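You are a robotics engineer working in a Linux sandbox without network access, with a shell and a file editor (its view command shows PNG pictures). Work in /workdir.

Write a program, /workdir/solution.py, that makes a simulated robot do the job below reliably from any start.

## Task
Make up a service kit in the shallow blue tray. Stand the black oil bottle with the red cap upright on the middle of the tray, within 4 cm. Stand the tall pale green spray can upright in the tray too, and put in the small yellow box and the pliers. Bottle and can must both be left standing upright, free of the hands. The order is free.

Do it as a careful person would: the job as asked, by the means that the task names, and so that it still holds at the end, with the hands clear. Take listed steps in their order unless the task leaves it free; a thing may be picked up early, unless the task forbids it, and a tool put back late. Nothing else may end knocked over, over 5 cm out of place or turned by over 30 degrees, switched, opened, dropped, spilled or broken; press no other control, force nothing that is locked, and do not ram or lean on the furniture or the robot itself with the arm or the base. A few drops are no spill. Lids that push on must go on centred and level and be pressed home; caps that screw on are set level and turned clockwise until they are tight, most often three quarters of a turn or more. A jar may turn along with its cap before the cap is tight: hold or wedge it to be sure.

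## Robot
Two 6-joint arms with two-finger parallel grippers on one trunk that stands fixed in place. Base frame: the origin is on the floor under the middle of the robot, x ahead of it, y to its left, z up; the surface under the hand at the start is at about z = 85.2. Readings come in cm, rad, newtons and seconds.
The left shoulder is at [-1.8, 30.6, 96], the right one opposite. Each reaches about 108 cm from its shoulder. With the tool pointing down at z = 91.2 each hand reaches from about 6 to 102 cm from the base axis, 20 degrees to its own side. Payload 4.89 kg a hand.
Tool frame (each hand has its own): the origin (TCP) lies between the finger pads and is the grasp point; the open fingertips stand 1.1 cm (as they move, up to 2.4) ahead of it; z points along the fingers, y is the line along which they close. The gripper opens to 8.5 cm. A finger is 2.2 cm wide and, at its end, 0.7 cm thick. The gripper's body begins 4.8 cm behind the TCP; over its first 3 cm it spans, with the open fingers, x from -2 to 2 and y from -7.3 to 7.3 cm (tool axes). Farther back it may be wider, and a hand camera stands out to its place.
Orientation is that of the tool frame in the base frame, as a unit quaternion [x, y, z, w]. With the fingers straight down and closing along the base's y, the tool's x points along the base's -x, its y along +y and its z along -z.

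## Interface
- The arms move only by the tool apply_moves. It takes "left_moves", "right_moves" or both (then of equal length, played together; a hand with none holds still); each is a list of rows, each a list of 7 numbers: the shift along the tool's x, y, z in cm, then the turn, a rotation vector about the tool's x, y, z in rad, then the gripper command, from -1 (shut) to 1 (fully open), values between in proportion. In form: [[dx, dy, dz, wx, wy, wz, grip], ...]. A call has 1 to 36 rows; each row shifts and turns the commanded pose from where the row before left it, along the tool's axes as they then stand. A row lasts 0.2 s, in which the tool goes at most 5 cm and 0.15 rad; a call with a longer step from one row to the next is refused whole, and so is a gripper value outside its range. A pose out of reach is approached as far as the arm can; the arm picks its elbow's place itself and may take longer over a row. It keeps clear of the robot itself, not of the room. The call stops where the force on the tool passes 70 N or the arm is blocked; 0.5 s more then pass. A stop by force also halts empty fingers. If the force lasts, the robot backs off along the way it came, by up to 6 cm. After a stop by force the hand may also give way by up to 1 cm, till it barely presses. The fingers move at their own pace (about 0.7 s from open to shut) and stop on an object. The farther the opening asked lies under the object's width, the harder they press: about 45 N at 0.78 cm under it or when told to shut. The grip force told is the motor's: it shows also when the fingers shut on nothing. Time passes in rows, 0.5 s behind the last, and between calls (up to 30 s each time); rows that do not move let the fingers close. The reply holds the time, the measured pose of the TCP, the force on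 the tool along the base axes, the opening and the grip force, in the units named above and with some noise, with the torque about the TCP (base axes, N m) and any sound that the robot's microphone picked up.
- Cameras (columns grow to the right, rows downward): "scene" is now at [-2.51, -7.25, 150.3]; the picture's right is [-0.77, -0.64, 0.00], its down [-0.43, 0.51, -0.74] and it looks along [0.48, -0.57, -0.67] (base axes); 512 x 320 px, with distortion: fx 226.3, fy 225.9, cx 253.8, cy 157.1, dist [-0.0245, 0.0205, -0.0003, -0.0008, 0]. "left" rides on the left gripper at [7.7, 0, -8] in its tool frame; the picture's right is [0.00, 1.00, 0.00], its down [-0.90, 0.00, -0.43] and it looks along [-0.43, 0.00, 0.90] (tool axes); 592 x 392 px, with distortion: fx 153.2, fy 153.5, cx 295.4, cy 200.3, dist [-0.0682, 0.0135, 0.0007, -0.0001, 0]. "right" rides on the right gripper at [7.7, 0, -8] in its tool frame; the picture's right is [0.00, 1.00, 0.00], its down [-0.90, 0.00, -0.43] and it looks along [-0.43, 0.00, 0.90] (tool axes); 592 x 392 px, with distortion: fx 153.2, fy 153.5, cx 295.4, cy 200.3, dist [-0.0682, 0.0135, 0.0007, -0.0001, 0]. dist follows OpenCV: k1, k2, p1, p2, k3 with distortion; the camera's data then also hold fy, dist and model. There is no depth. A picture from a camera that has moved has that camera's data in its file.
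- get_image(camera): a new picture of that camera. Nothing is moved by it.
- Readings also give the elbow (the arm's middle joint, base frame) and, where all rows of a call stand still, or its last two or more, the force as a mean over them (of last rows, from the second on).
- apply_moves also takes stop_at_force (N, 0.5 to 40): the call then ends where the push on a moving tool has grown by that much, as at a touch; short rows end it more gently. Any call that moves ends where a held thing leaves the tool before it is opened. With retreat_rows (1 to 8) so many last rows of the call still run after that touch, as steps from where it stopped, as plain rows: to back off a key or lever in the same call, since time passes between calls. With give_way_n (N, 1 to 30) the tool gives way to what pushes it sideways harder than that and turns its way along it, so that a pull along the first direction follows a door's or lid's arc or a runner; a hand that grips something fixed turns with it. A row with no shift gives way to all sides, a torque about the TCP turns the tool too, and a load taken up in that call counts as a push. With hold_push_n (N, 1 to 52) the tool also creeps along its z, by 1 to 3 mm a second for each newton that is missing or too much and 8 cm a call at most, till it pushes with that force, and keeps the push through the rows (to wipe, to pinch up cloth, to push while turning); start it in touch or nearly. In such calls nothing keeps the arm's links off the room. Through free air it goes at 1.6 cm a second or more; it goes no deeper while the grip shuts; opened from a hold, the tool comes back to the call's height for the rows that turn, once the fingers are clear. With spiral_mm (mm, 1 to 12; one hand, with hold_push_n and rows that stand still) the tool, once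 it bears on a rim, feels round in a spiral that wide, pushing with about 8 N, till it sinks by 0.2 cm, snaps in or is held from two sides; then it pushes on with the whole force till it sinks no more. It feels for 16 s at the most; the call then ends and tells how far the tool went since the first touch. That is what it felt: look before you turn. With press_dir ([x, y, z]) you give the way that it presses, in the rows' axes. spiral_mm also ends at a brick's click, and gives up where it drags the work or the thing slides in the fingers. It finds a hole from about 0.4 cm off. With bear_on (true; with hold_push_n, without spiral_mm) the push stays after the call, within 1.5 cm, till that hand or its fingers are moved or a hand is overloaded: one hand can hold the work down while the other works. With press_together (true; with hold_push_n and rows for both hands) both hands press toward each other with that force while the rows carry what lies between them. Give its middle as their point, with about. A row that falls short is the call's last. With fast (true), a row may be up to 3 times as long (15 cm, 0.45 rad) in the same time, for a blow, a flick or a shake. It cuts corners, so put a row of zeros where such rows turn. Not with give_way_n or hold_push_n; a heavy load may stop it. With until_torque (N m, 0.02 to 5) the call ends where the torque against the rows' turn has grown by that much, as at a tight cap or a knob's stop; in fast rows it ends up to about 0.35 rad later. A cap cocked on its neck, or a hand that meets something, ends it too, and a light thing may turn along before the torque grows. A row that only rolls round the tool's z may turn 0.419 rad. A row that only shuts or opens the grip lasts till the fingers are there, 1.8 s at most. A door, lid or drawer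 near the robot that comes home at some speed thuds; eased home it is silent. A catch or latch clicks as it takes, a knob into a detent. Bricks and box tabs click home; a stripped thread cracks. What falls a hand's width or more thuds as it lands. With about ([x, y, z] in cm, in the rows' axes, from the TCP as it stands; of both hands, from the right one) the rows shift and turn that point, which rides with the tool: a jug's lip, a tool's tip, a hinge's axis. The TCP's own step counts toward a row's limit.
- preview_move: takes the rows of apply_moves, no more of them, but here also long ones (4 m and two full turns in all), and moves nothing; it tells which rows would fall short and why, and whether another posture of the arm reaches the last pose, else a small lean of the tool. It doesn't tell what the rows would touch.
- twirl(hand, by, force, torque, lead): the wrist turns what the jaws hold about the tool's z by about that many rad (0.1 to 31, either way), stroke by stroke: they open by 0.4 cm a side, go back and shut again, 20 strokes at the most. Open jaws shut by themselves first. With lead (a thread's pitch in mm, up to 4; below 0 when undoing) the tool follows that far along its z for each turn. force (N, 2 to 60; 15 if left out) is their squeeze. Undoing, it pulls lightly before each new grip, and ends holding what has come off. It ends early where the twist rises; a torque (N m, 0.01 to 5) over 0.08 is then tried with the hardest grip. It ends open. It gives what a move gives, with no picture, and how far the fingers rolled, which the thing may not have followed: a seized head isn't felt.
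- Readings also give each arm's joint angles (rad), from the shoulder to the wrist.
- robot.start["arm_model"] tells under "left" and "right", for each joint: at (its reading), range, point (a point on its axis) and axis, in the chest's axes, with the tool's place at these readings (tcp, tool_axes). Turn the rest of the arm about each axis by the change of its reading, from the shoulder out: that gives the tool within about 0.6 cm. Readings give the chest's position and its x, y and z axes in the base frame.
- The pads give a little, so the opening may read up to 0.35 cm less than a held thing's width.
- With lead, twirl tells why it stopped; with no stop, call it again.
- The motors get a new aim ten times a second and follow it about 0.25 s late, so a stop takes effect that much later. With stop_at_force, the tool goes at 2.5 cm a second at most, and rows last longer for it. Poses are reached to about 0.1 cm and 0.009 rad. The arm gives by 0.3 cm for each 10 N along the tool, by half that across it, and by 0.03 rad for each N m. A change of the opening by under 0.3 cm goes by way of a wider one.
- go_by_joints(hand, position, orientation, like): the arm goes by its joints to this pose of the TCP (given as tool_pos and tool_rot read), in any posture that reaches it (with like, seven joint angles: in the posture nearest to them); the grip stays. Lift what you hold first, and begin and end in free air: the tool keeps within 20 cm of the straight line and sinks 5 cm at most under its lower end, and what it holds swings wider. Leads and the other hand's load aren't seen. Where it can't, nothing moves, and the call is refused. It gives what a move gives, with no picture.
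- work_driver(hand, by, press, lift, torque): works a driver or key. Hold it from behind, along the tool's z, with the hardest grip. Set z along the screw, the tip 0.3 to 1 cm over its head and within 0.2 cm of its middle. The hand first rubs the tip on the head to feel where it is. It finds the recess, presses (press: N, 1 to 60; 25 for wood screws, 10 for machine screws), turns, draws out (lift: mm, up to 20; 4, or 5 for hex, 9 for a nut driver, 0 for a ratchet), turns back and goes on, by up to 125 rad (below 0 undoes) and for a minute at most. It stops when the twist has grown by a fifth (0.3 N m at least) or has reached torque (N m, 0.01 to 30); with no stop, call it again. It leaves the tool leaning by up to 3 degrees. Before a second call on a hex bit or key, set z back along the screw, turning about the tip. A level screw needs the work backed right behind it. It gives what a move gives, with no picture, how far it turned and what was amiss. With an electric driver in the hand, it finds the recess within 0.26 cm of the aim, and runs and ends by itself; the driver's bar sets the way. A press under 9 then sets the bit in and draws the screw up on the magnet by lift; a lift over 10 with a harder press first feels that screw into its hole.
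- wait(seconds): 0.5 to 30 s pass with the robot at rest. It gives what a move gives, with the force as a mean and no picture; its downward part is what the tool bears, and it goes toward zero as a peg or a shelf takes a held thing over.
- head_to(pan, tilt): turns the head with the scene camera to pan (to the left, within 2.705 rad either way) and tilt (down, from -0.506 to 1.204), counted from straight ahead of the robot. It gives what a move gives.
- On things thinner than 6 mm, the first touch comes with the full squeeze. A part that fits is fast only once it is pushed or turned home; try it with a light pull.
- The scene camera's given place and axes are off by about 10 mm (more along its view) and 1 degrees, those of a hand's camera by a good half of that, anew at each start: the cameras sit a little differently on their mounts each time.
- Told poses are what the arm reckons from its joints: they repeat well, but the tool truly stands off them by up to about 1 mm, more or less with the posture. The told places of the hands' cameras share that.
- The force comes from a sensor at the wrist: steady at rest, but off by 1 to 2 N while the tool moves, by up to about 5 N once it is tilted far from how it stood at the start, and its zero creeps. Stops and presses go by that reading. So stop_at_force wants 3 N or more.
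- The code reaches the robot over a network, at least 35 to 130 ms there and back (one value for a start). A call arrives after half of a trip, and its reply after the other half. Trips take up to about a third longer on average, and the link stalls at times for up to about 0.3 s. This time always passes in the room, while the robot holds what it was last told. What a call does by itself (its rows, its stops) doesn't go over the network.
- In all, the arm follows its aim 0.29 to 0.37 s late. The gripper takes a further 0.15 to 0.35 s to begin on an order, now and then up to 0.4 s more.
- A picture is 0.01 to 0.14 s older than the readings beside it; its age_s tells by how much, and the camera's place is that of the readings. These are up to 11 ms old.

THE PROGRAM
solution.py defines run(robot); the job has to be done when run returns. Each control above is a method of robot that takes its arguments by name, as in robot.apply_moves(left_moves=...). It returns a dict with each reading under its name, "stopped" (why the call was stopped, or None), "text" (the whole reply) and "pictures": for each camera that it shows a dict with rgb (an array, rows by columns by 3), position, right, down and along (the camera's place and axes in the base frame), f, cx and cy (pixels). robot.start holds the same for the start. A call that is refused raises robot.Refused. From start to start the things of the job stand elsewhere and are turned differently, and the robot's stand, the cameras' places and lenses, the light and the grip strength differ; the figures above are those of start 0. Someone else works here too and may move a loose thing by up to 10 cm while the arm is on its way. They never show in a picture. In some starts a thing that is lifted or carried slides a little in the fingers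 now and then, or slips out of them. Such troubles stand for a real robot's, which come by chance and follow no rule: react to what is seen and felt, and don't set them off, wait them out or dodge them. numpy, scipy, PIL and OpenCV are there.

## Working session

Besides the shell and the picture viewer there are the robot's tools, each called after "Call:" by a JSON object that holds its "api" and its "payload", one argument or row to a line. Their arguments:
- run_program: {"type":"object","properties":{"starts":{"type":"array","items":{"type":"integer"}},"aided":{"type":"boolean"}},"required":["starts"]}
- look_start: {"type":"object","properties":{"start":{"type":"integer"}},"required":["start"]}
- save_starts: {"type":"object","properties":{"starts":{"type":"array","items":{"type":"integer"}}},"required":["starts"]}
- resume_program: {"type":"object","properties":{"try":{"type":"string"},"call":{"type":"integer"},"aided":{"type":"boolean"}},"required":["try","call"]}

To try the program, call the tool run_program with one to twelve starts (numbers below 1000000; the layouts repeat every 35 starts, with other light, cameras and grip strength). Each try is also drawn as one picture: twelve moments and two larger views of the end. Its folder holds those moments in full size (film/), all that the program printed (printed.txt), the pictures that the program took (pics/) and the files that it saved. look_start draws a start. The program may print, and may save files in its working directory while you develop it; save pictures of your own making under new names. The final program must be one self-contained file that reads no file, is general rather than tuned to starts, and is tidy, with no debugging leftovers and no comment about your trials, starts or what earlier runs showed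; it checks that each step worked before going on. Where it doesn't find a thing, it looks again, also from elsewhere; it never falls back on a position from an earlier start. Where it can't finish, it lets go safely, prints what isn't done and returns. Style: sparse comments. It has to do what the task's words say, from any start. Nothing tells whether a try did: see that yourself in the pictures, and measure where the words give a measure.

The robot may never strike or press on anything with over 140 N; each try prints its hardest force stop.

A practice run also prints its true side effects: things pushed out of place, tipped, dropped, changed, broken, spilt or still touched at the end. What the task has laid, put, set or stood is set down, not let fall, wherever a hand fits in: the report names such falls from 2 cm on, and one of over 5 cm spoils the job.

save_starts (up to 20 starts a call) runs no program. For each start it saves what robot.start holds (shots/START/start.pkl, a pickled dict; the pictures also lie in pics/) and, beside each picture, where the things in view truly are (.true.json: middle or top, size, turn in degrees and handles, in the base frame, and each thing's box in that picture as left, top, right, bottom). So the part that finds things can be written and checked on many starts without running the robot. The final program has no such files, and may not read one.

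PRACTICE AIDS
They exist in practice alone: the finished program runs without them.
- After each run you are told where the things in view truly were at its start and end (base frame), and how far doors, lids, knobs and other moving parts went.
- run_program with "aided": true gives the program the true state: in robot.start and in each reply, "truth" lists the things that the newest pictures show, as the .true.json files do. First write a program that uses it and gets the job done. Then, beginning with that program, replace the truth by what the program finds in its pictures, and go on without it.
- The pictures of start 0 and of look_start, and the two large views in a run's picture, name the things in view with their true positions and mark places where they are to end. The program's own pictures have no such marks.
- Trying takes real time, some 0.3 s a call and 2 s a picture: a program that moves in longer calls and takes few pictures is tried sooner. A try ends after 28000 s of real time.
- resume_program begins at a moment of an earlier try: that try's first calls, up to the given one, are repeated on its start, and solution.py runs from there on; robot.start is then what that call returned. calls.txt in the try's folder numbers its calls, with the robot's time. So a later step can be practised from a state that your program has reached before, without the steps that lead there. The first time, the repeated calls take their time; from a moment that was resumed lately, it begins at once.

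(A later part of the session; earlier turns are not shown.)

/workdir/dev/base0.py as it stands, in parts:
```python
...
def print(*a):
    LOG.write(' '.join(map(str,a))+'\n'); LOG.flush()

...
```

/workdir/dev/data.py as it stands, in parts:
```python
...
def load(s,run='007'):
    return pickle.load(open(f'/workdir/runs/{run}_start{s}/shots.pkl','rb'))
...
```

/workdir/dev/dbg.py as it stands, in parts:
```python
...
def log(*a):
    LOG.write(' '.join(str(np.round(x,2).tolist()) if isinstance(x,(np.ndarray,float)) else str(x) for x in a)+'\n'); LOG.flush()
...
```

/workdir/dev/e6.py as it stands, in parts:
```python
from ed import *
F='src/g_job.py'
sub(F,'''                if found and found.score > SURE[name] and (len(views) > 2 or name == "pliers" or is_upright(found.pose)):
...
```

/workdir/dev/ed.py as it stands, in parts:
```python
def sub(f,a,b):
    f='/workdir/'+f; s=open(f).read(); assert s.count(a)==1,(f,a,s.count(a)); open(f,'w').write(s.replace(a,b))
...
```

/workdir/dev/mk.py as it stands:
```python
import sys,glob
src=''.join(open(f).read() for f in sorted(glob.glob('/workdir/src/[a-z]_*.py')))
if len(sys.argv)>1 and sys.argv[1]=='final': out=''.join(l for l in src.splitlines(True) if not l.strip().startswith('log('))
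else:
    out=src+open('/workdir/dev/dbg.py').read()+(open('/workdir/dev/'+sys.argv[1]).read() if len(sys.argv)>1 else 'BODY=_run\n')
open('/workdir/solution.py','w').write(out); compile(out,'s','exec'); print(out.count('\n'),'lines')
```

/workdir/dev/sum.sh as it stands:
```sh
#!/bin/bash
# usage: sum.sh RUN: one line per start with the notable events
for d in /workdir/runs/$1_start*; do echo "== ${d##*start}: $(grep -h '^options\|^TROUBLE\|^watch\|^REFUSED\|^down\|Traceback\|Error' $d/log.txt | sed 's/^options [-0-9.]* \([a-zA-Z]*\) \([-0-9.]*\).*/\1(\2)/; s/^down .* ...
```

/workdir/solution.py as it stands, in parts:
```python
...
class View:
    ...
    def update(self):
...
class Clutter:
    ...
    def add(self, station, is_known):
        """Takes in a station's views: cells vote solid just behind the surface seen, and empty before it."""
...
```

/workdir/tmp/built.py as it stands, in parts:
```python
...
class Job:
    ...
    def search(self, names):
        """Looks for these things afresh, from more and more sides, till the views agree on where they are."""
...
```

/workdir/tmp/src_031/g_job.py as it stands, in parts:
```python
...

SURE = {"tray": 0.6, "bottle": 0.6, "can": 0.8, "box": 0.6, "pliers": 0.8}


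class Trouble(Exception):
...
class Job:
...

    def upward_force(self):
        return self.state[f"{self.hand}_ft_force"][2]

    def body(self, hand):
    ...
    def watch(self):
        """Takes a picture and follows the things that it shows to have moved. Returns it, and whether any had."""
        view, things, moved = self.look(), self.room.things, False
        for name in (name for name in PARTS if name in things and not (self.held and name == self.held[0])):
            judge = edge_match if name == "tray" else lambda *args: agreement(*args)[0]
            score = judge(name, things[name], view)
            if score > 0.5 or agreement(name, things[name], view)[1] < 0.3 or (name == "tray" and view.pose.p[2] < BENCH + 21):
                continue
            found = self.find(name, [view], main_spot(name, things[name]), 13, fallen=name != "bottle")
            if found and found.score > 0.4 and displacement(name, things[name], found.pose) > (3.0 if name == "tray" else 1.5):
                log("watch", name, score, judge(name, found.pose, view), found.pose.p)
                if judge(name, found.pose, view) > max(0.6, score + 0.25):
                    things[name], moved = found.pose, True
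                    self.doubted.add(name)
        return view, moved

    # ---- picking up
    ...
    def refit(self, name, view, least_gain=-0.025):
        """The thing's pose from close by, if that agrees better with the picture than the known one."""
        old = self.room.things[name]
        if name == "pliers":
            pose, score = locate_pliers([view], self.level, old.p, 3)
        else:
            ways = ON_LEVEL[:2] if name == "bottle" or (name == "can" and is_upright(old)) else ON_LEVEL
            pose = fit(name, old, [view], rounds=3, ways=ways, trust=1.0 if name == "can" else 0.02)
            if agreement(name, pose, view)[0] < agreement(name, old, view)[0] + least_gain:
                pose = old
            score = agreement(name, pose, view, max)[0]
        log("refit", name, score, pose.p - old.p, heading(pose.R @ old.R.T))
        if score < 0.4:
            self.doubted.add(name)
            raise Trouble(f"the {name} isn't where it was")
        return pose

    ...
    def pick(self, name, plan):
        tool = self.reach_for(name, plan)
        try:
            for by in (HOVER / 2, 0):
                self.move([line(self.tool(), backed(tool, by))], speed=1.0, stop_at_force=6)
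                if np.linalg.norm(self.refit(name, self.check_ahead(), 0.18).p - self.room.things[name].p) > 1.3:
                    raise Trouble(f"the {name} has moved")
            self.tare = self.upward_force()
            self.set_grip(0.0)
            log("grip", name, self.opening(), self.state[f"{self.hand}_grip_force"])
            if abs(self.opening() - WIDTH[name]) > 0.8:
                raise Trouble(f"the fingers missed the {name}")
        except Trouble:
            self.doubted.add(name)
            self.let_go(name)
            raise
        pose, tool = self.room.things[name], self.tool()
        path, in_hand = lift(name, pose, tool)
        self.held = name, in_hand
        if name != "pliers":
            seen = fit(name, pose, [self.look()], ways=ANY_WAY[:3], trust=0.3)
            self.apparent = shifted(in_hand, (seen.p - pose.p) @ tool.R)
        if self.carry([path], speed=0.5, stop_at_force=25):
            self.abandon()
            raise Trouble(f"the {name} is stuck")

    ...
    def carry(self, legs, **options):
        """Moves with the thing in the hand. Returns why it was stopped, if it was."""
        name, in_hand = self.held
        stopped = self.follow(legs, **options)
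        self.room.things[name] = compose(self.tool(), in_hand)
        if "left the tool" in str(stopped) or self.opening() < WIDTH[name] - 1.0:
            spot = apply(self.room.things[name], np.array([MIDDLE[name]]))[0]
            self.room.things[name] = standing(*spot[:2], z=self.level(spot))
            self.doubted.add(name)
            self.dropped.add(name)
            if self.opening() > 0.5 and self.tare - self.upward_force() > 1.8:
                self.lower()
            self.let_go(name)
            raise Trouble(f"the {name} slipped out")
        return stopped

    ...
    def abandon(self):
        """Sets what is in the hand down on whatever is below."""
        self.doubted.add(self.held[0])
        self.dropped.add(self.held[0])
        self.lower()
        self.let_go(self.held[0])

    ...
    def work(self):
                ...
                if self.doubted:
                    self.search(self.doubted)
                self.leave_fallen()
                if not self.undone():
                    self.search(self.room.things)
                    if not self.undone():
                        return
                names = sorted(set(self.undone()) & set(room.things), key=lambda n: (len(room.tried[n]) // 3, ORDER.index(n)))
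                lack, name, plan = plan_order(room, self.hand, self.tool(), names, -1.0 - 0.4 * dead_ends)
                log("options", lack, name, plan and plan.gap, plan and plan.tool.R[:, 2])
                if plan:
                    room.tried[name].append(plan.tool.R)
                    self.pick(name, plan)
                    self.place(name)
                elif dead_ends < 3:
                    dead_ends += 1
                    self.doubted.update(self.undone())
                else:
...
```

```bash
cd /workdir && dev/sum.sh 032; awk '/INJECT/{f=1} f' runs/032_start171/log.txt | grep -v "^slide\|^backers\|^things\|^heights\|^labels" | cut -c1-190 | head -110
```

```text
== 168: box(1.1) d0.01 pliers(0.95) d-0.03 can(1.1) [the can slipped out] can(-0.39) w:box:0.0>0.89 [something has moved] box(-0.14) [the fingers missed the box] can(1.43) w:can:0.46>0.59 w:can:0.47>0.6 w:box:0.45>0.63 d0.23 box(-0.26) [the fingers missed the box] bottle(1.1) d0.15 
== 171: pliers(1.06) d-0.0 box(1.1) d-0.0 can(1.1) [the can slipped out] can(1.64) w:box:0.0>0.86 [something has moved] box(-0.08) w:can:0.42>0.68 d1.71 d1.7 can(0.1) w:tray:0.07>0.76 [something has moved] can(1.1) w:box:0.38>0.66 d0.39 w:box:0.39>0.64 pliers(-0.07) [the pliers isn't where it was] bottle(1.1) d0.02 
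== 173: box(1.1) d0.02 pliers(0.96) [the pliers has moved] pliers(-0.07) d0.02 can(1.1) [the can slipped out] can(-0.51) w:box:0.0>0.74 [something has moved] bottle(1.1) [the bottle slipped out] bottle(1.1) d0.18 None() can(0.45) w:box:0.37>0.73 d1.1 
== 180: pliers(0.99) d7.97 d0.04 box(1.1) d0.04 can(1.1) [the can slipped out] can(1.96) w:can:0.33>0.52 w:can:0.26>0.45 w:box:0.3>0.83 [something has moved] can(1.96) w:can:0.25>0.61 [something has moved] can(0.99) d-0.02 bottle(1.1) d0.09 
== 184: pliers(1.02) w:can:0.48>0.64 d-0.02 box(0.96) d-0.02 can(1.02) [the can slipped out] can(0.31) d-0.17 bottle(1.1) d0.04 
INJECT can -1.36
#129 t=228.2 apply r 3  p [45.33, -78.89, 103.44] o 8.52 F [0.32, -2.11, 0.02] q1 -0.68  
#130 t=230.3 wait r 0 {'seconds': 1.5} p [45.33, -78.89, 103.44] o 8.52 F [0.19, -2.0, 1.93] q1 -0.68  
#131 t=231.5 apply r 3  p [45.33, -78.89, 103.44] o 8.52 F [0.14, -2.03, 1.95] q1 -0.68  
#132 t=233.6 apply r 7  p [51.87, -77.7, 105.65] o 8.52 F [-0.5, -2.0, 1.6] q1 -0.61  
TROUBLE the can slipped out
#134 t=237.4 apply r 13  p [64.61, -70.23, 128.8] o 8.52 F [0.3, -0.6, -0.1] q1 -0.56  
#135 pic 52 right can [31.0, -72.1, 89.6] -53.0; box [26.6, -90.1, 89.1] 1.0
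#137 t=240.6 apply r 11  p [33.92, -85.18, 131.58] o 8.52 F [0.5, 0.2, -0.7] q1 -1.4  
#138 pic 53 right button [20.2, -77.1, 90.5] 
#140 t=246.2 apply r 15  p [58.92, -84.55, 123.63] o 8.52 F [0.2, 0.7, -0.2] q1 -0.87  
#141 pic 54 right 
options 0.0 can 1.64 [0.24, 0.11, -0.96]
#143 t=253.5 apply r 11  p [28.6, -73.3, 113.08] o 8.52 F [1.2, 0.2, -0.8] q1 -1.48  
#144 pic 55 right 
watch box 0.0 0.86 [27.08, -95.28, 87.0]
TROUBLE something has moved
#146 t=256.4 apply r 9  p [27.73, -79.05, 123.32] o 8.52 F [0.8, 0.2, -0.2] q1 -1.4  
#147 pic 56 right 
#149 t=259.7 apply r 11  p [54.22, -87.45, 123.15] o 8.52 F [0.4, -0.1, 0.1] q1 -0.92  
#150 pic 57 right 
#152 t=265.0 apply r 19  p [54.08, -65.31, 129.32] o 8.52 F [0.3, -0.9, 0.1] q1 -0.63  
#153 pic 58 right 
options 0.38 box -0.08 [-0.01, -0.37, -0.93]
#155 t=286.3 apply r 12  p [26.39, -86.73, 113.09] o 6.44 F [0.6, -0.9, 0.0] q1 -1.38  
#156 pic 59 right 
#157 t=288.3 apply r 6  p [26.42, -86.73, 105.22] o 6.44 F [1.0, -0.9, 0.2] q1 -1.38  
#158 pic 60 right 
#159 t=290.2 apply r 6  p [26.46, -86.68, 97.23] o 6.44 F [1.0, -0.8, -0.2] q1 -1.38  
#160 pic 61 right 
refit box 0.89 [0.15, 0.05, 0.0] -0.01
#161 t=291.2 apply r 1  p [26.56, -86.63, 97.21] o 6.44 F [0.6, -0.7, 0.0] q1 -1.37  
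#162 t=293.4 apply r 6 {'stop_at_force': 6} p [26.52, -87.98, 94.03] o 6.44 F [0.4, -0.7, 0.1] q1 -1.38  
#163 pic 62 right 
refit box 0.87 [0.0, 0.0, 0.0] 0.0
#164 t=296.2 apply r 6 {'stop_at_force': 6} p [26.53, -89.3, 90.74] o 6.44 F [0.3, -1.0, 0.0] q1 -1.39  
#165 pic 63 right 
refit box 0.87 [0.0, 0.0, 0.0] 0.0
#166 t=302.4 apply r 3  p [26.53, -89.25, 91.01] o 3.43 F [-0.02, 1.12, 3.9] q1 -1.39  
grip box 3.43 36.7
#167 pic 64 right tray [34.0, -71.9, 85.6] 102.0; can [32.7, -72.3, 89.6] -55.0; tray [34.0, -71.9, 87.1] 102.0; pliers [30.9, -60.8, 86.1] -114.0; button [21.7, -77.0, 90.5] 
#168 t=304.1 apply r 5 {'stop_at_force': 25} p [26.48, -89.29, 91.59] o 3.13 F [-1.0, -0.4, -6.1] q1 -1.39  
#169 pic 65 right tray [36.0, -72.9, 85.8] 96.0; can [34.6, -73.2, 89.8] -60.0; tray [36.0, -72.9, 87.3] 96.0; pliers [34.1, -61.5, 86.3] -121.0; button [23.2, -76.6, 90.9] 
carry 1.33 [32.72, -83.54, 89.62] 3.7
#171 t=305.7 apply r 1  p [26.51, -89.35, 93.31] o 3.08 F [-0.1, -0.2, -5.8] q1 -1.39  
#172 pic 66 right tray [36.0, -73.1, 86.6] 95.0; can [34.9, -73.4, 90.7] -52.0; tray [36.1, -73.1, 88.1] 95.0; pliers [34.3, -61.7, 87.2] -122.0; button [23.6, -76.6, 92.6] 
#173 t=309.5 apply r 10  p [29.59, -86.39, 93.44] o 2.99 F [0.2, -1.2, -0.4] q1 -1.36  
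#174 pic 67 right tray [30.7, -67.5, 86.7] 121.0; can [29.8, -68.1, 90.9] -25.0; tray [30.8, -67.4, 88.2] 121.0; pliers [24.1, -58.0, 87.2] -95.0; button [21.0, -76.1, 92.7] ; SLID box [-0.3
#175 t=313.4 apply r 10  p [32.7, -83.47, 92.2] o 2.6 F [0.3, -0.3, 0.0] q1 -1.2  
#176 pic 68 right tray [27.5, -67.5, 85.6] 127.0; can [27.3, -67.9, 89.6] -29.0; tray [27.5, -67.5, 87.1] 127.0; pliers [20.1, -58.7, 86.1] -87.0; button [19.8, -77.2, 90.4] ; SLID box [-0.3
watch can 0.42 0.68 [34.03, -60.11, 88.4]
#177 pic 69 right SLID box [-0.3, -0.2, 0.3] tilt 78
carry 2.33 [32.72, -83.54, 89.62] 2.58
#179 t=316.0 apply r 1  p [32.69, -83.48, 91.31] o 2.6 F [-0.3, 0.9, 4.0] q1 -1.2  
#180 pic 70 right SLID box [-0.3, -0.3, 0.3] tilt 78
#181 t=317.1 apply r 1  p [32.78, -83.55, 91.96] o 2.6 F [0.5, 0.0, -0.1] q1 -1.2  
#182 pic 71 right SLID box [-0.4, -0.2, 0.3] tilt 78
#183 pic 72 right SLID box [-0.4, -0.2, 0.3] tilt 78
#184 t=319.5 apply r 27 {'stop_at_force': 4} p [32.64, -83.53, 91.33] o 2.6 F [-0.3, 0.3, 1.8] q1 -1.2 stopped in row 7 (right hand): the force on the tool changed by as much as was asked; t
down [-0.08, 0.01, 1.71]
#185 t=321.0 apply r 4  p [32.66, -83.53, 92.83] o 2.6 F [0.8, -0.6, -0.2] q1 -1.2  
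#186 pic 73 right SLID box [-0.4, -0.2, 0.4] tilt 77
carry 2.33 [32.72, -83.54, 89.62] 3.21
#188 t=322.4 apply r 1  p [32.65, -83.53, 91.31] o 2.6 F [0.6, 0.5, 0.8] q1 -1.2  
#189 pic 74 right SLID box [-0.4, -0.2, 0.3] tilt 77
#190 t=323.5 apply r 1  p [32.73, -83.53, 92.08] o 2.6 F [0.7, -0.8, -0.6] q1 -1.2  
#191 pic 75 right SLID box [-0.4, -0.3, 0.3] tilt 78
#192 pic 76 right SLID box [-0.4, -0.3, 0.3] tilt 78
#193 t=325.9 apply r 27 {'stop_at_force': 4} p [32.74, -83.53, 91.32] o 2.6 F [-0.2, -0.1, 1.8] q1 -1.2 stopped in row 7 (right hand): the force on the tool changed by as much as was asked; 
down [0.02, 0.01, 1.7]
#194 t=327.6 apply r 3  p [32.74, -83.53, 91.32] o 5.2 F [0.43, -0.57, 0.71] q1 -1.2  
#195 t=329.7 apply r 7  p [33.74, -83.28, 98.23] o 5.2 F [-0.1, 0.0, 0.2] q1 -1.18  
#196 pic 77 right box [32.1, -83.7, 88.8] 78.0
#198 t=333.8 apply r 15  p [42.02, -66.96, 123.16] o 8.48 F [0.6, -0.1, -0.6] q1 -0.92  
#199 pic 78 right 
#201 t=337.1 apply r 11  p [48.61, -33.0, 129.18] o 8.48 F [0.6, -0.4, 0.2] q1 -0.04  
#202 pic 79 right 
#204 t=345.6 apply r 27  p [60.4, -66.86, 130.04] o 8.48 F [0.0, -0.3, 0.3] q1 -0.63  
#205 pic 80 right 
#207 t=351.7 apply r 12  p [34.09, -96.87, 130.01] o 8.48 F [1.1, 0.4, 0.1] q1 -1.32  
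#208 pic 81 right 
options 0.1 can 0.1 [0.19, 0.24, -0.95]
#210 t=360.5 apply r 14  p [25.22, -70.3, 121.16] o 8.48 F [0.9, 0.3, -0.5] q1 -1.54  
#211 pic 82 right 
watch tray 0.07 0.76 [27.16, -67.3, 85.2]
TROUBLE something has moved
#213 t=363.2 apply r 8  p [27.19, -68.34, 129.35] o 8.48 F [0.3, -0.7, -0.3] q1 -1.29  
#214 pic 83 right 
#216 t=367.1 apply r 15  p [39.77, -87.54, 129.86] o 8.48 F [0.4, 0.2, 0.5] q1 -1.15  
#217 pic 84 right 
options 5.27 can 1.1 [-0.07, -0.08, -0.99]
#219 t=398.8 apply r 34  p [27.17, -67.95, 113.3] o 8.48 F [1.1, -0.2, 0.3] q1 -1.23  
#220 pic 85 right 
#221 t=400.6 apply r 5  p [27.15, -67.98, 105.76] o 8.48 F [0.4, -0.2, 0.5] q1 -1.23  
#222 pic 86 right 
#223 t=402.6 apply r 6  p [27.2, -68.18, 96.6] o 8.48 F [0.8, 0.2, 0.2] q1 -1.23  
#224 pic 87 right 
refit can 0.79 [0.08, 0.11, 0.0] -0.01
#225 t=403.6 apply r 1  p [27.17, -67.87, 96.63] o 8.48 F [0.9, -0.4, 0.7] q1 -1.22  
#226 t=405.8 apply r 6 {'stop_at_force': 6} p [26.94, -68.12, 93.14] o 8.48 F [0.2, -0.2, 0.3] q1 -1.24  
#227 pic 88 right 
refit can 0.76 [0.0, 0.0, 0.0] 0.0
#228 t=408.3 apply r 6 {'stop_at_force': 6} p [26.74, -68.44, 89.64] o 8.48 F [0.5, 0.5, 0.8] q1 -1.25  
#229 pic 89 right 
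refit can 0.84 [0.0, 0.0, 0.0] 0.0
#230 t=410.3 apply r 3  p [26.75, -68.44, 89.66] o 6.44 F [0.61, 0.21, 0.58] q1 -1.25  
grip can 6.44 36.2
#231 pic 90 right 
#232 t=412.1 apply r 5 {'stop_at_force': 25} p [26.72, -68.42, 90.61] o 6.44 F [0.7, -0.4, -5.0] q1 -1.25  
#233 pic 91 right 
```

```bash
cd /workdir && python - <<'E'
import glob,re,numpy as np
R={}
for f in sorted(glob.glob('runs/02[2-9]_*/log.txt')+glob.glob('runs/03[1-2]_*/log.txt')):
    L=open(f).read().split('\n')
    for i,l in enumerate(L):
        if l.startswith('grip '):
            F=lambda l: float(re.search(r'F \[[^,]*, [^,]*, ([^\]]*)\]',l).group(1))
            pre=[x for x in L[:i] if ' apply ' in x][-2]; post=[x for x in L[i:] if ' apply ' in x][0]
            n=l.split()[1]; R.setdefault(n,[]).append((F(pre)-F(post),float(l.split()[2]),f[5:-8]))
for n,v in R.items():
    a=np.array([x[:2] for x in v]); print(n,len(v),'load',np.percentile(a[:,0],[0,5,50,95,100]).round(1),'open',np.percentile(a[:,1],[0,5,50,95,100]).round(2)); print('   ',[(round(x[0],1),x[2]) for x in sorted(v)[-4:]],[(x[1],x[2]) for x in sorted(v,key=lambda x:x[1])[-4:]])
E
```

```text
pliers 50 load [0.5 2.  2.6 3.3 4.7] open [1.86 1.86 1.88 1.89 1.89]
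    [(3.3, '031_start174'), (3.3, '022_start13'), (3.4, '031_start181'), (4.7, '024_start113')] [(1.89, '032_start168'), (1.89, '032_start171'), (1.89, '032_start173'), (1.89, '032_start180')]
box 54 load [-0.6  0.4  1.1  1.6  6.1] open [2.58 2.59 3.   3.17 3.64]
    [(1.6, '031_start178'), (1.6, '024_start109'), (1.8, '031_start176'), (6.1, '032_start171')] [(3.03, '024_start109'), (3.43, '032_start171'), (3.6, '032_start168'), (3.64, '032_start168')]
can 56 load [1.2 4.  5.  6.  8.9] open [6.35 6.35 6.4  6.48 6.5 ]
    [(6.0, '022_start7'), (6.1, '022_start21'), (7.0, '029_start169'), (8.9, '032_start173')] [(6.48, '029_start171'), (6.49, '022_start3'), (6.5, '029_start169'), (6.5, '031_start178')]
bottle 60 load [4.5 5.7 6.5 7.2 7.6] open [3.87 3.88 3.93 4.08 4.19]
    [(7.2, '028_start159'), (7.4, '031_start181'), (7.5, '024_start127'), (7.6, '025_start151')] [(4.08, '024_start125'), (4.09, '031_start183'), (4.17, '024_start115'), (4.19, '024_start113')]
```

```bash
cd /workdir/dev && python - <<'E'
from ed import *
F='src/g_job.py'
sub(F,'''SURE = {"tray": 0.6, "bottle": 0.6, "can": 0.8, "box": 0.6, "pliers": 0.8}
''','''SURE = {"tray": 0.6, "bottle": 0.6, "can": 0.8, "box": 0.6, "pliers": 0.8}
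MOST_LOAD = {"bottle": 11.0, "can": 10.0, "box": 4.0, "pliers": 6.5}
''')
sub(F,'''    def upward_force(self):
        return self.state[f"{self.hand}_ft_force"][2]
''','''    def load(self):
        return self.tare - self.state[f"{self.hand}_ft_force"][2]
''')
sub(F,'''            self.tare = self.upward_force()
''','''            self.tare -= self.load()
''')
sub(F,'''self.tare - self.upward_force() > 1.8''','''self.load() > 1.8''')
sub(F,'''        if self.carry([path], speed=0.5, stop_at_force=25):
            self.abandon()
            raise Trouble(f"the {name} is stuck")''','''        if self.carry([path], speed=0.5, stop_at_force=25) or self.load() > MOST_LOAD[name]:
            self.abandon()
            raise Trouble(f"the {name} caught on something")''')
sub(F,'''            self.doubted.add(name)
            self.dropped.add(name)
''','''            self.doubted.update((name, "tray"))
            self.dropped.add(name)
''')
sub(F,'''        self.doubted.add(self.held[0])
''','''        self.doubted.update((self.held[0], "tray"))
''')
sub(F,'''f"the {name} has moved"''','''f"the {name} moved"''')
sub(F,'''f"the {name} isn't where it was"''','''f"lost sight of the {name}"''')
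E
grep -n "upward_force" ../src/*.py; cd ..; python dev/mk.py final; grep -n "log(" solution.py | grep -v "np.log" ; python - <<'E'
import ast,re
src=open('/workdir/solution.py').read(); t=ast.parse(src)
names=[n.name for n in ast.walk(t) if isinstance(n,(ast.FunctionDef,ast.ClassDef))]+[x.id for n in t.body if isinstance(n,ast.Assign) for tt in n.targets for x in ast.walk(tt) if isinstance(x,ast.Name)]
print([n for n in names if len(re.findall(r'\b'+n+r'\b',src))<2])
for f in ast.walk(t):
    if isinstance(f,ast.FunctionDef):
        st={x.id for x in ast.walk(f) if isinstance(x,ast.Name) and isinstance(x.ctx,ast.Store)}|{a.arg for a in f.args.args}; ld={x.id for x in ast.walk(f) if isinstance(x,ast.Name) and isinstance(x.ctx,ast.Load)}
        if st-ld-{'_','self'}: print(f.name,st-ld-{'_','self'})
print(max(map(len,src.split('\n'))))
E
```

```text
1668 lines
[]
work {'lack'}
144
```

```bash
cd /workdir/dev && python - <<'E'
from ed import *
F='src/g_job.py'
sub(F,'''    def load(self):
        return self.tare - self.state[f"{self.hand}_ft_force"][2]
''','''    def upward_force(self):
        return self.state[f"{self.hand}_ft_force"][2]

    def load(self):
        return self.tare - self.upward_force()
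''')
sub(F,'self.tare -= self.load()','self.tare = self.upward_force()')
sub(F,'lack, name, plan = plan_order','_, name, plan = plan_order')
sub(F,'log("options", lack,','log("options", _,')
E
cd ..; python dev/mk.py final
```

```text
1671 lines
```

Call:
{"api": "run_program", "payload": {
  "starts": [200,201,202,203,204,205,206,207,208,209,210,211]
}}

```text
start 200: the program ran to its end; ended at 260 s after 164 calls; force stops 0; side effects: none; picture: runs/033_start200/film.png
truly, at the start (base frame, cm): motor oil bottle middle [49.4, -25.8, 96.3], turned -8.0 degrees; blue tray top [34.0, -53.3, 85.6], turned 92.0 degrees; parts cleaner can middle [63.4, -67.9, 95.7], turned -113.0 degrees; yellow spark plug box middle [38.6, -26.7, 89.4], turned -133.0 degrees; blue parts tray middle [34.0, -53.3, 87.1], turned 92.0 degrees; blue pliers middle [73.0, -55.0, 85.7], turned -180.0 degrees; lid middle [49.4, -25.8, 106.7], turned -8.0 degrees; sliding vice jaw middle [63.0, -24.3, 96.0], slid to 0.8 (shut 0.0, open 8.0); vice handle middle [61.6, -15.0, 86.3], turned to 576.0 degrees (shut 0.0, open 5760.0)
truly, at the end (base frame, cm): motor oil bottle middle [34.1, -53.5, 96.7], turned 18.0 degrees; blue tray top [34.0, -53.3, 85.6], turned 92.0 degrees; parts cleaner can middle [39.7, -65.1, 96.1], turned -116.0 degrees; yellow spark plug box middle [26.6, -40.1, 89.8], turned 17.0 degrees; blue parts tray middle [34.0, -53.3, 87.1], turned 92.0 degrees; blue pliers middle [34.1, -43.6, 86.1], turned 71.0 degrees; spray button middle [39.7, -65.1, 108.0], slid to -0.0 (shut 0.0, open 0.3); lid middle [34.1, -53.5, 107.1], turned 18.0 degrees; oily rag middle [59.1, -51.2, 89.5], turned 130.0 degrees
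truly, parts that move: sliding vice jaw slides from 0 (shut) to 80 (open) mm: 8 at the start, 8 to 8 on the way, 8 at the end; vice handle turns from 0 (shut) to 5760 (open) degrees: 576 at the start, 576 to 576 on the way, 576 at the end; spray button slides from 0 (shut) to 3 (open) mm: -0 at the start, -0 to -0 on the way, -0 at the end; pliers handle turns from 0 (shut) to 32 (open) degrees: -0 at the start, -0 to -0 on the way, -0 at the end
The kit is complete.

start 201: the program ran to its end; ended at 256 s after 163 calls; force stops 0; side effects: none; picture: runs/033_start201/film.png
truly, at the start (base frame, cm): motor oil bottle middle [49.0, -25.5, 96.3], turned 21.0 degrees; blue tray top [34.0, -53.3, 85.6], turned 92.0 degrees; parts cleaner can middle [53.3, -64.6, 95.7], turned 106.0 degrees; yellow spark plug box middle [37.3, -25.0, 89.4], turned 15.0 degrees; blue parts tray middle [34.0, -53.3, 87.1], turned 92.0 degrees; blue pliers middle [73.0, -55.0, 85.7], turned -180.0 degrees; spray button middle [53.3, -64.6, 107.6], slid to -0.0 (shut 0.0, open 0.3); lid middle [49.0, -25.5, 106.7], turned 21.0 degrees; oily rag middle [59.1, -51.2, 89.5], turned 130.0 degrees; sliding vice jaw middle [63.0, -24.3, 96.0], slid to 0.8 (shut 0.0, open 8.0); vice handle middle [61.6, -15.0, 86.3], turned to 576.0 degrees (shut 0.0, open 5760.0); pliers handle middle [71.4, -56.7, 85.7], turned to -0.0 degrees (shut 0.0, open 32.0)
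truly, at the end (base frame, cm): motor oil bottle middle [34.0, -53.2, 96.7], turned 32.0 degrees; blue tray top [34.0, -53.3, 85.6], turned 92.0 degrees; parts cleaner can middle [29.2, -65.7, 96.1], turned 117.0 degrees; yellow spark plug box middle [36.9, -66.9, 89.8], turned -28.0 degrees; blue parts tray middle [34.0, -53.3, 87.1], turned 92.0 degrees; blue pliers middle [33.4, -42.1, 86.1], turned -139.0 degrees; lid middle [34.0, -53.2, 107.1], turned 32.0 degrees; oily rag middle [59.1, -51.2, 89.5], turned 130.0 degrees
truly, parts that move: spray button slides from 0 (shut) to 3 (open) mm: -0 at the start, -0 to -0 on the way, -0 at the end; sliding vice jaw slides from 0 (shut) to 80 (open) mm: 8 at the start, 8 to 8 on the way, 8 at the end; vice handle turns from 0 (shut) to 5760 (open) degrees: 576 at the start, 576 to 576 on the way, 576 at the end; pliers handle turns from 0 (shut) to 32 (open) degrees: -0 at the start, -0 to -0 on the way, -0 at the end
The kit is complete.

start 202: the program ran to its end; ended at 258 s after 159 calls; force stops 0; side effects: none; picture: runs/033_start202/film.png
truly, at the start (base frame, cm): motor oil bottle middle [50.0, -31.0, 96.3], turned 90.0 degrees; blue tray top [34.0, -53.3, 85.6], turned 92.0 degrees; parts cleaner can middle [68.7, -73.9, 95.7], turned -102.0 degrees; yellow spark plug box middle [40.0, -27.8, 89.4], turned -91.0 degrees; blue parts tray middle [34.0, -53.3, 87.1], turned 92.0 degrees; blue pliers middle [73.0, -55.0, 85.7], turned -180.0 degrees; lid middle [50.0, -31.0, 106.7], turned 90.0 degrees; sliding vice jaw middle [63.0, -24.3, 96.0], slid to 0.8 (shut 0.0, open 8.0); vice handle middle [61.6, -15.0, 86.3], turned to 576.0 degrees (shut 0.0, open 5760.0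); oily rag middle [59.1, -51.2, 89.5], turned 130.0 degrees
truly, at the end (base frame, cm): motor oil bottle middle [33.8, -53.2, 96.7], turned -13.0 degrees; blue tray top [34.0, -53.3, 85.6], turned 92.0 degrees; parts cleaner can middle [32.2, -67.2, 96.1], turned -110.0 degrees; yellow spark plug box middle [39.6, -66.8, 89.8], turned -119.0 degrees; blue parts tray middle [34.0, -53.3, 87.1], turned 92.0 degrees; blue pliers middle [33.1, -42.0, 86.1], turned -124.0 degrees; spray button middle [32.2, -67.2, 108.0], slid to -0.0 (shut 0.0, open 0.3); lid middle [33.8, -53.2, 107.1], turned -13.0 degrees
truly, parts that move: sliding vice jaw slides from 0 (shut) to 80 (open) mm: 8 at the start, 8 to 8 on the way, 8 at the end; vice handle turns from 0 (shut) to 5760 (open) degrees: 576 at the start, 576 to 576 on the way, 576 at the end; spray button slides from 0 (shut) to 3 (open) mm: -0 at the start, -0 to -0 on the way, -0 at the end; pliers handle turns from 0 (shut) to 32 (open) degrees: -0 at the start, -0 to -0 on the way, -0 at the end
The kit is complete.

start 203: the program ran to its end; ended at 475 s after 280 calls; force stops 0; side effects: cleaner can tipped; cleaner can on the floor; picture: runs/033_start203/film.png
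truly, at the start (base frame, cm): motor oil bottle middle [44.7, -37.3, 96.3], turned 53.0 degrees; blue tray top [33.1, -70.3, 85.6], turned 79.0 degrees; parts cleaner can middle [69.6, -82.5, 95.7], turned 26.0 degrees; yellow spark plug box middle [22.0, -33.2, 89.4], turned 54.0 degrees; blue parts tray middle [33.1, -70.3, 87.1], turned 79.0 degrees; blue pliers middle [74.0, -63.6, 85.7], turned -8.0 degrees; lid middle [44.7, -37.3, 106.7], turned 53.0 degrees; sliding vice jaw middle [63.0, -29.3, 96.0], slid to 0.8 (shut 0.0, open 8.0); vice handle middle [61.6, -20.0, 86.3], turned to 576.0 degrees (shut 0.0, open 5760.0)
truly, at the end (base frame, cm): motor oil bottle middle [33.1, -70.3, 96.7], turned 2.0 degrees; blue tray top [33.1, -70.3, 85.6], turned 79.0 degrees; parts cleaner can middle [48.9, -109.6, 3.3], turned 91.0 degrees; yellow spark plug box middle [30.6, -83.6, 89.8], turned 78.0 degrees; blue parts tray middle [33.1, -70.3, 87.1], turned 79.0 degrees; blue pliers middle [35.0, -59.1, 86.1], turned -152.0 degrees; lid middle [33.1, -70.3, 107.1], turned 2.0 degrees
truly, parts that move: sliding vice jaw slides from 0 (shut) to 80 (open) mm: 8 at the start, 8 to 8 on the way, 8 at the end; vice handle turns from 0 (shut) to 5760 (open) degrees: 576 at the start, 576 to 576 on the way, 576 at the end; spray button slides from 0 (shut) to 3 (open) mm: -0 at the start, -0 to -0 on the way, -0 at the end; pliers handle turns from 0 (shut) to 32 (open) degrees: -0 at the start, -0 to -0 on the way, -0 at the end
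Trying again: the pliers slipped out.
Trying again: the can slipped out.
Stopped: no way to go on.
Not set down in the tray as asked: can.

start 204: the program ran to its end; ended at 281 s after 179 calls; force stops 0; side effects: none; picture: runs/033_start204/film.png
truly, at the start (base frame, cm): motor oil bottle middle [50.0, -41.0, 96.3], turned 90.0 degrees; blue tray top [34.0, -63.3, 85.6], turned 92.0 degrees; parts cleaner can middle [70.9, -85.0, 95.7], turned 85.0 degrees; yellow spark plug box middle [31.9, -37.7, 89.4], turned -9.0 degrees; blue parts tray middle [34.0, -63.3, 87.1], turned 92.0 degrees; blue pliers middle [73.9, -71.7, 85.7], turned 165.0 degrees; lid middle [50.0, -41.0, 106.7], turned 90.0 degrees; oily rag middle [59.1, -61.2, 89.5], turned 130.0 degrees; sliding vice jaw middle [63.0, -34.3, 96.0], slid to 0.8 (shut 0.0, open 8.0); vice handle middle [61.6, -25.0, 86.3], turned to 576.0 degrees (shut 0.0, open 5760.0); pliers handle middle [71.9, -73.0, 85.7], turned to -0.0 degrees (shut 0.0, open 32.0)
truly, at the end (base frame, cm): motor oil bottle middle [36.0, -63.7, 96.7], turned 55.0 degrees; blue tray top [34.0, -63.3, 85.6], turned 92.0 degrees; parts cleaner can middle [39.5, -75.1, 96.1], turned 64.0 degrees; yellow spark plug box middle [29.5, -75.5, 89.8], turned -57.0 degrees; blue parts tray middle [34.0, -63.3, 87.1], turned 92.0 degrees; blue pliers middle [33.4, -51.9, 86.1], turned -139.0 degrees; lid middle [36.0, -63.7, 107.1], turned 55.0 degrees; spray button middle [39.5, -75.1, 108.0], slid to -0.0 (shut 0.0, open 0.3); pliers handle middle [33.3, -54.2, 86.1], turned to -0.0 degrees (shut 0.0, open 32.0)
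truly, parts that move: sliding vice jaw slides from 0 (shut) to 80 (open) mm: 8 at the start, 8 to 8 on the way, 8 at the end; vice handle turns from 0 (shut) to 5760 (open) degrees: 576 at the start, 576 to 576 on the way, 576 at the end; pliers handle turns from 0 (shut) to 32 (open) degrees: -0 at the start, -0 to -0 on the way, -0 at the end; spray button slides from 0 (shut) to 3 (open) mm: -0 at the start, -0 to -0 on the way, -0 at the end
The kit is complete.

start 205: the program did not end by itself; ended at 72 s after 38 calls; force stops 0; side effects: none; picture: runs/033_start205/film.png
truly, at the start (base frame, cm): motor oil bottle middle [50.0, -31.0, 96.3], turned 90.0 degrees; blue tray top [31.5, -68.4, 85.6], turned -83.0 degrees; parts cleaner can middle [57.7, -73.5, 95.7], turned 21.0 degrees; yellow spark plug box middle [24.0, -23.8, 89.4], turned -2.0 degrees; blue parts tray middle [31.5, -68.4, 87.1], turned -83.0 degrees; blue pliers middle [71.0, -69.7, 85.7], turned 179.0 degrees; spray button middle [57.7, -73.5, 107.6], slid to -0.0 (shut 0.0, open 0.3); oily rag middle [59.1, -51.2, 89.5], turned 130.0 degrees; lid middle [50.0, -31.0, 106.7], turned 90.0 degrees; sliding vice jaw middle [63.0, -24.3, 96.0], slid to 0.8 (shut 0.0, open 8.0); vice handle middle [61.6, -15.0, 86.3], turned to 576.0 degrees (shut 0.0, open 5760.0); pliers handle middle [69.4, -71.4, 85.7], turned to -0.0 degrees (shut 0.0, open 32.0)
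truly, at the end (base frame, cm): motor oil bottle middle [50.0, -31.0, 96.3], turned 90.0 degrees; blue tray top [31.5, -68.4, 85.6], turned -83.0 degrees; parts cleaner can middle [57.7, -73.5, 95.7], turned 21.0 degrees; yellow spark plug box middle [24.0, -23.8, 89.4], turned -2.0 degrees; blue parts tray middle [31.5, -68.4, 87.1], turned -83.0 degrees; blue pliers middle [71.0, -69.7, 85.7], turned 179.0 degrees; lid middle [50.0, -31.0, 106.7], turned 90.0 degrees; spray button middle [57.7, -73.5, 107.6], slid to -0.0 (shut 0.0, open 0.3); oily rag middle [59.1, -51.2, 89.5], turned 130.0 degrees; sliding vice jaw middle [63.0, -24.3, 96.0], slid to 0.8 (shut 0.0, open 8.0)
truly, parts that move: spray button slides from 0 (shut) to 3 (open) mm: -0 at the start, -0 to -0 on the way, -0 at the end; sliding vice jaw slides from 0 (shut) to 80 (open) mm: 8 at the start, 8 to 8 on the way, 8 at the end; vice handle turns from 0 (shut) to 5760 (open) degrees: 576 at the start, 576 to 576 on the way, 576 at the end; pliers handle turns from 0 (shut) to 32 (open) degrees: -0 at the start, -0 to -0 on the way, -0 at the end

start 206: the program ran to its end; ended at 298 s after 175 calls; force stops 0; side effects: pliers was dropped, not set down; blue pliers was let fall 6 cm into its place; picture: runs/033_start206/film.png
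truly, at the start (base frame, cm): motor oil bottle middle [51.8, -33.0, 96.3], turned -91.0 degrees; blue tray top [32.3, -71.6, 85.6], turned 104.0 degrees; parts cleaner can middle [60.0, -71.1, 95.7], turned 138.0 degrees; yellow spark plug box middle [30.9, -29.4, 89.4], turned 33.0 degrees; blue parts tray middle [32.3, -71.6, 87.1], turned 104.0 degrees; blue pliers middle [73.2, -61.6, 85.7], turned 14.0 degrees; lid middle [51.8, -33.0, 106.7], turned -91.0 degrees; oily rag middle [59.1, -56.2, 89.5], turned 130.0 degrees; sliding vice jaw middle [63.0, -29.3, 96.0], slid to 0.8 (shut 0.0, open 8.0); vice handle middle [61.6, -20.0, 86.3], turned to 576.0 degrees (shut 0.0, open 5760.0); pliers handle middle [74.3, -59.5, 85.7], turned to -0.0 degrees (shut 0.0, open 32.0)
truly, at the end (base frame, cm): motor oil bottle middle [32.5, -71.7, 96.7], turned -151.0 degrees; blue tray top [32.3, -71.6, 85.6], turned 104.0 degrees; parts cleaner can middle [40.0, -81.9, 96.1], turned 113.0 degrees; yellow spark plug box middle [30.2, -84.3, 89.8], turned -16.0 degrees; blue parts tray middle [32.3, -71.6, 87.1], turned 104.0 degrees; blue pliers middle [68.7, -59.7, 85.7], turned -114.0 degrees; sliding vice jaw middle [63.0, -29.3, 96.0], slid to 0.8 (shut 0.0, open 8.0)
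truly, parts that move: sliding vice jaw slides from 0 (shut) to 80 (open) mm: 8 at the start, 8 to 8 on the way, 8 at the end; vice handle turns from 0 (shut) to 5760 (open) degrees: 576 at the start, 576 to 576 on the way, 576 at the end; pliers handle turns from 0 (shut) to 32 (open) degrees: -0 at the start, -0 to -0 on the way, -0 at the end; spray button slides from 0 (shut) to 3 (open) mm: -0 at the start, -0 to -0 on the way, -0 at the end
Trying again: the pliers slipped out.
Stopped: no way to go on.
Not set down in the tray as asked: pliers.

start 207: the program ran to its end; ended at 287 s after 175 calls; force stops 0; side effects: none; picture: runs/033_start207/film.png
truly, at the start (base frame, cm): motor oil bottle middle [50.0, -26.0, 96.3], turned 90.0 degrees; blue tray top [34.0, -48.3, 85.6], turned 92.0 degrees; parts cleaner can middle [53.1, -68.2, 95.7], turned 81.0 degrees; yellow spark plug box middle [33.1, -18.0, 89.4], turned -119.0 degrees; blue parts tray middle [34.0, -48.3, 87.1], turned 92.0 degrees; blue pliers middle [67.8, -71.0, 85.7], turned -25.0 degrees; spray button middle [53.1, -68.2, 107.6], slid to -0.0 (shut 0.0, open 0.3); lid middle [50.0, -26.0, 106.7], turned 90.0 degrees; sliding vice jaw middle [63.0, -19.3, 96.0], slid to 0.8 (shut 0.0, open 8.0); vice handle middle [61.6, -10.0, 86.3], turned to 576.0 degrees (shut 0.0, open 5760.0); oily rag middle [59.1, -46.2, 89.5], turned 130.0 degrees; pliers handle middle [70.0, -70.1, 85.7], turned to -0.0 degrees (shut 0.0, open 32.0)
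truly, at the end (base frame, cm): motor oil bottle middle [33.8, -48.5, 96.7], turned -43.0 degrees; blue tray top [34.0, -48.3, 85.6], turned 92.0 degrees; parts cleaner can middle [39.4, -60.1, 96.1], turned 76.0 degrees; yellow spark plug box middle [28.6, -36.7, 89.8], turned -148.0 degrees; blue parts tray middle [34.0, -48.3, 87.1], turned 92.0 degrees; blue pliers middle [39.4, -38.5, 86.1], turned 176.0 degrees; spray button middle [39.4, -60.1, 108.0], slid to -0.0 (shut 0.0, open 0.3); lid middle [33.8, -48.5, 107.1], turned -43.0 degrees; oily rag middle [59.1, -46.2, 89.5], turned 130.0 degrees
truly, parts that move: spray button slides from 0 (shut) to 3 (open) mm: -0 at the start, -0 to -0 on the way, -0 at the end; sliding vice jaw slides from 0 (shut) to 80 (open) mm: 8 at the start, 8 to 8 on the way, 8 at the end; vice handle turns from 0 (shut) to 5760 (open) degrees: 576 at the start, 576 to 576 on the way, 576 at the end; pliers handle turns from 0 (shut) to 32 (open) degrees: -0 at the start, -0 to 0.1 on the way, -0 at the end
Trying again: the pliers moved.
The kit is complete.

start 208: the program ran to its end; ended at 322 s after 197 calls; force stops 0; side effects: none; picture: runs/033_start208/film.png
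truly, at the start (base frame, cm): motor oil bottle middle [50.0, -31.0, 96.3], turned 90.0 degrees; blue tray top [33.5, -68.0, 85.6], turned -81.0 degrees; parts cleaner can middle [70.3, -77.5, 95.7], turned 46.0 degrees; yellow spark plug box middle [22.8, -28.7, 89.4], turned 145.0 degrees; blue parts tray middle [33.5, -68.0, 87.1], turned -81.0 degrees; blue pliers middle [73.0, -55.0, 85.7], turned -180.0 degrees; lid middle [50.0, -31.0, 106.7], turned 90.0 degrees; oily rag middle [59.1, -51.2, 89.5], turned 130.0 degrees; sliding vice jaw middle [63.0, -24.3, 96.0], slid to 0.8 (shut 0.0, open 8.0); vice handle middle [61.6, -15.0, 86.3], turned to 576.0 degrees (shut 0.0, open 5760.0); pliers handle middle [71.4, -56.7, 85.7], turned to -0.0 degrees (shut 0.0, open 32.0)
truly, at the end (base frame, cm): motor oil bottle middle [33.5, -67.7, 96.7], turned 39.0 degrees; blue tray top [33.5, -68.0, 85.6], turned -81.0 degrees; parts cleaner can middle [40.4, -78.9, 96.1], turned 31.0 degrees; yellow spark plug box middle [30.5, -80.3, 89.8], turned 129.0 degrees; blue parts tray middle [33.5, -68.0, 87.1], turned -81.0 degrees; spray button middle [40.4, -78.9, 108.0], slid to -0.0 (shut 0.0, open 0.3); lid middle [33.5, -67.7, 107.1], turned 39.0 degrees
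truly, parts that move: sliding vice jaw slides from 0 (shut) to 80 (open) mm: 8 at the start, 8 to 8 on the way, 8 at the end; vice handle turns from 0 (shut) to 5760 (open) degrees: 576 at the start, 576 to 576 on the way, 576 at the end; pliers handle turns from 0 (shut) to 32 (open) degrees: -0 at the start, -0 to -0 on the way, -0 at the end; spray button slides from 0 (shut) to 3 (open) mm: -0 at the start, -0 to -0 on the way, -0 at the end
Trying again: the pliers moved.
Trying again: lost sight of the bottle.
Trying again: lost sight of the bottle.
The kit is complete.

start 209: the program ran to its end; ended at 312 s after 186 calls; force stops 0; side effects: none; picture: runs/033_start209/film.png
truly, at the start (base frame, cm): motor oil bottle middle [44.1, -28.2, 96.3], turned -53.0 degrees; blue tray top [29.4, -58.1, 85.6], turned 87.0 degrees; parts cleaner can middle [57.4, -75.5, 95.7], turned 158.0 degrees; yellow spark plug box middle [34.3, -26.2, 89.4], turned 112.0 degrees; blue parts tray middle [29.4, -58.1, 87.1], turned 87.0 degrees; blue pliers middle [70.4, -76.7, 85.7], turned -46.0 degrees; spray button middle [57.4, -75.5, 107.6], slid to -0.0 (shut 0.0, open 0.3); lid middle [44.1, -28.2, 106.7], turned -53.0 degrees; oily rag middle [59.1, -51.2, 89.5], turned 130.0 degrees; sliding vice jaw middle [63.0, -24.3, 96.0], slid to 0.8 (shut 0.0, open 8.0); vice handle middle [61.6, -15.0, 86.3], turned to 576.0 degrees (shut 0.0, open 5760.0); pliers handle middle [72.8, -76.6, 85.7], turned to -0.0 degrees (shut 0.0, open 32.0)
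truly, at the end (base frame, cm): motor oil bottle middle [29.6, -58.0, 96.7], turned -106.0 degrees; blue tray top [29.4, -58.1, 85.6], turned 87.0 degrees; parts cleaner can middle [33.8, -70.1, 96.1], turned 152.0 degrees; yellow spark plug box middle [37.0, -43.0, 89.8], turned 87.0 degrees; blue parts tray middle [29.4, -58.1, 87.1], turned 87.0 degrees; blue pliers middle [29.4, -45.0, 86.1], turned -129.0 degrees; lid middle [29.6, -58.0, 107.1], turned -106.0 degrees; oily rag middle [59.1, -51.2, 89.5], turned 130.0 degrees; sliding vice jaw middle [63.0, -24.3, 96.0], slid to 0.8 (shut 0.0, open 8.0); spray button middle [33.8, -70.1, 108.0], slid to -0.0 (shut 0.0, open 0.3)
truly, parts that move: spray button slides from 0 (shut) to 3 (open) mm: -0 at the start, -0 to -0 on the way, -0 at the end; sliding vice jaw slides from 0 (shut) to 80 (open) mm: 8 at the start, 8 to 8 on the way, 8 at the end; vice handle turns from 0 (shut) to 5760 (open) degrees: 576 at the start, 576 to 576 on the way, 576 at the end; pliers handle turns from 0 (shut) to 32 (open) degrees: -0 at the start, -0 to -0 on the way, -0 at the end
Trying again: the pliers slipped out.
The kit is complete.

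start 210: the program ran to its end; ended at 321 s after 183 calls; force stops 0; side effects: none; picture: runs/033_start210/film.png
truly, at the start (base frame, cm): motor oil bottle middle [50.0, -31.0, 96.3], turned 90.0 degrees; blue tray top [34.0, -53.3, 85.6], turned 92.0 degrees; parts cleaner can middle [58.5, -68.5, 95.7], turned -33.0 degrees; yellow spark plug box middle [38.2, -25.9, 89.4], turned -43.0 degrees; blue parts tray middle [34.0, -53.3, 87.1], turned 92.0 degrees; blue pliers middle [73.0, -55.0, 85.7], turned -180.0 degrees; lid middle [50.0, -31.0, 106.7], turned 90.0 degrees; spray button middle [58.5, -68.5, 107.6], slid to -0.0 (shut 0.0, open 0.3); sliding vice jaw middle [63.0, -24.3, 96.0], slid to 0.8 (shut 0.0, open 8.0); oily rag middle [59.1, -51.2, 89.5], turned 130.0 degrees; vice handle middle [61.6, -15.0, 86.3], turned to 576.0 degrees (shut 0.0, open 5760.0)
truly, at the end (base frame, cm): motor oil bottle middle [33.9, -52.9, 96.7], turned -175.0 degrees; blue tray top [34.0, -53.3, 85.6], turned 92.0 degrees; parts cleaner can middle [39.1, -65.0, 96.1], turned -49.0 degrees; yellow spark plug box middle [38.2, -39.6, 89.8], turned -43.0 degrees; blue parts tray middle [34.0, -53.3, 87.1], turned 92.0 degrees; blue pliers middle [33.7, -41.7, 86.1], turned -140.0 degrees; spray button middle [39.1, -65.0, 108.0], slid to -0.0 (shut 0.0, open 0.3); lid middle [33.9, -52.9, 107.1], turned -175.0 degrees; oily rag middle [59.1, -51.2, 89.5], turned 130.0 degrees
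truly, parts that move: spray button slides from 0 (shut) to 3 (open) mm: -0 at the start, -0 to -0 on the way, -0 at the end; sliding vice jaw slides from 0 (shut) to 80 (open) mm: 8 at the start, 8 to 8 on the way, 8 at the end; vice handle turns from 0 (shut) to 5760 (open) degrees: 576 at the start, 576 to 576 on the way, 576 at the end; pliers handle turns from 0 (shut) to 32 (open) degrees: -0 at the start, -0 to -0 on the way, -0 at the end; kick-start lever turns from 0 (shut) to 95 (open) degrees: -0 at the start, -0 to -0 on the way, -0 at the end
Trying again: the pliers slipped out.
The kit is complete.

start 211: the program ran to its end; ended at 271 s after 170 calls; force stops 0; side effects: none; picture: runs/033_start211/film.png
truly, at the start (base frame, cm): motor oil bottle middle [50.0, -31.0, 96.3], turned 90.0 degrees; blue tray top [34.0, -53.3, 85.6], turned 92.0 degrees; parts cleaner can middle [66.4, -81.1, 95.7], turned -129.0 degrees; yellow spark plug box middle [33.0, -24.3, 89.4], turned -87.0 degrees; blue parts tray middle [34.0, -53.3, 87.1], turned 92.0 degrees; blue pliers middle [73.0, -55.0, 85.7], turned -180.0 degrees; lid middle [50.0, -31.0, 106.7], turned 90.0 degrees; oily rag middle [59.1, -51.2, 89.5], turned 130.0 degrees; sliding vice jaw middle [63.0, -24.3, 96.0], slid to 0.8 (shut 0.0, open 8.0); vice handle middle [61.6, -15.0, 86.3], turned to 576.0 degrees (shut 0.0, open 5760.0); pliers handle middle [71.4, -56.7, 85.7], turned to -0.0 degrees (shut 0.0, open 32.0)
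truly, at the end (base frame, cm): motor oil bottle middle [33.7, -53.1, 96.7], turned -28.0 degrees; blue tray top [34.0, -53.3, 85.6], turned 92.0 degrees; parts cleaner can middle [31.7, -67.1, 96.1], turned -144.0 degrees; yellow spark plug box middle [39.2, -66.8, 89.8], turned -118.0 degrees; blue parts tray middle [34.0, -53.3, 87.1], turned 92.0 degrees; blue pliers middle [32.9, -40.5, 86.1], turned -124.0 degrees; lid middle [33.7, -53.1, 107.1], turned -28.0 degrees; spray button middle [31.7, -67.1, 108.0], slid to -0.0 (shut 0.0, open 0.3); oily rag middle [59.1, -51.2, 89.5], turned 130.0 degrees
truly, parts that move: sliding vice jaw slides from 0 (shut) to 80 (open) mm: 8 at the start, 8 to 8 on the way, 8 at the end; vice handle turns from 0 (shut) to 5760 (open) degrees: 576 at the start, 576 to 576 on the way, 576 at the end; pliers handle turns from 0 (shut) to 32 (open) degrees: -0 at the start, -0 to -0 on the way, -0 at the end; spray button slides from 0 (shut) to 3 (open) mm: -0 at the start, -0 to -0 on the way, -0 at the end
The kit is complete.
```

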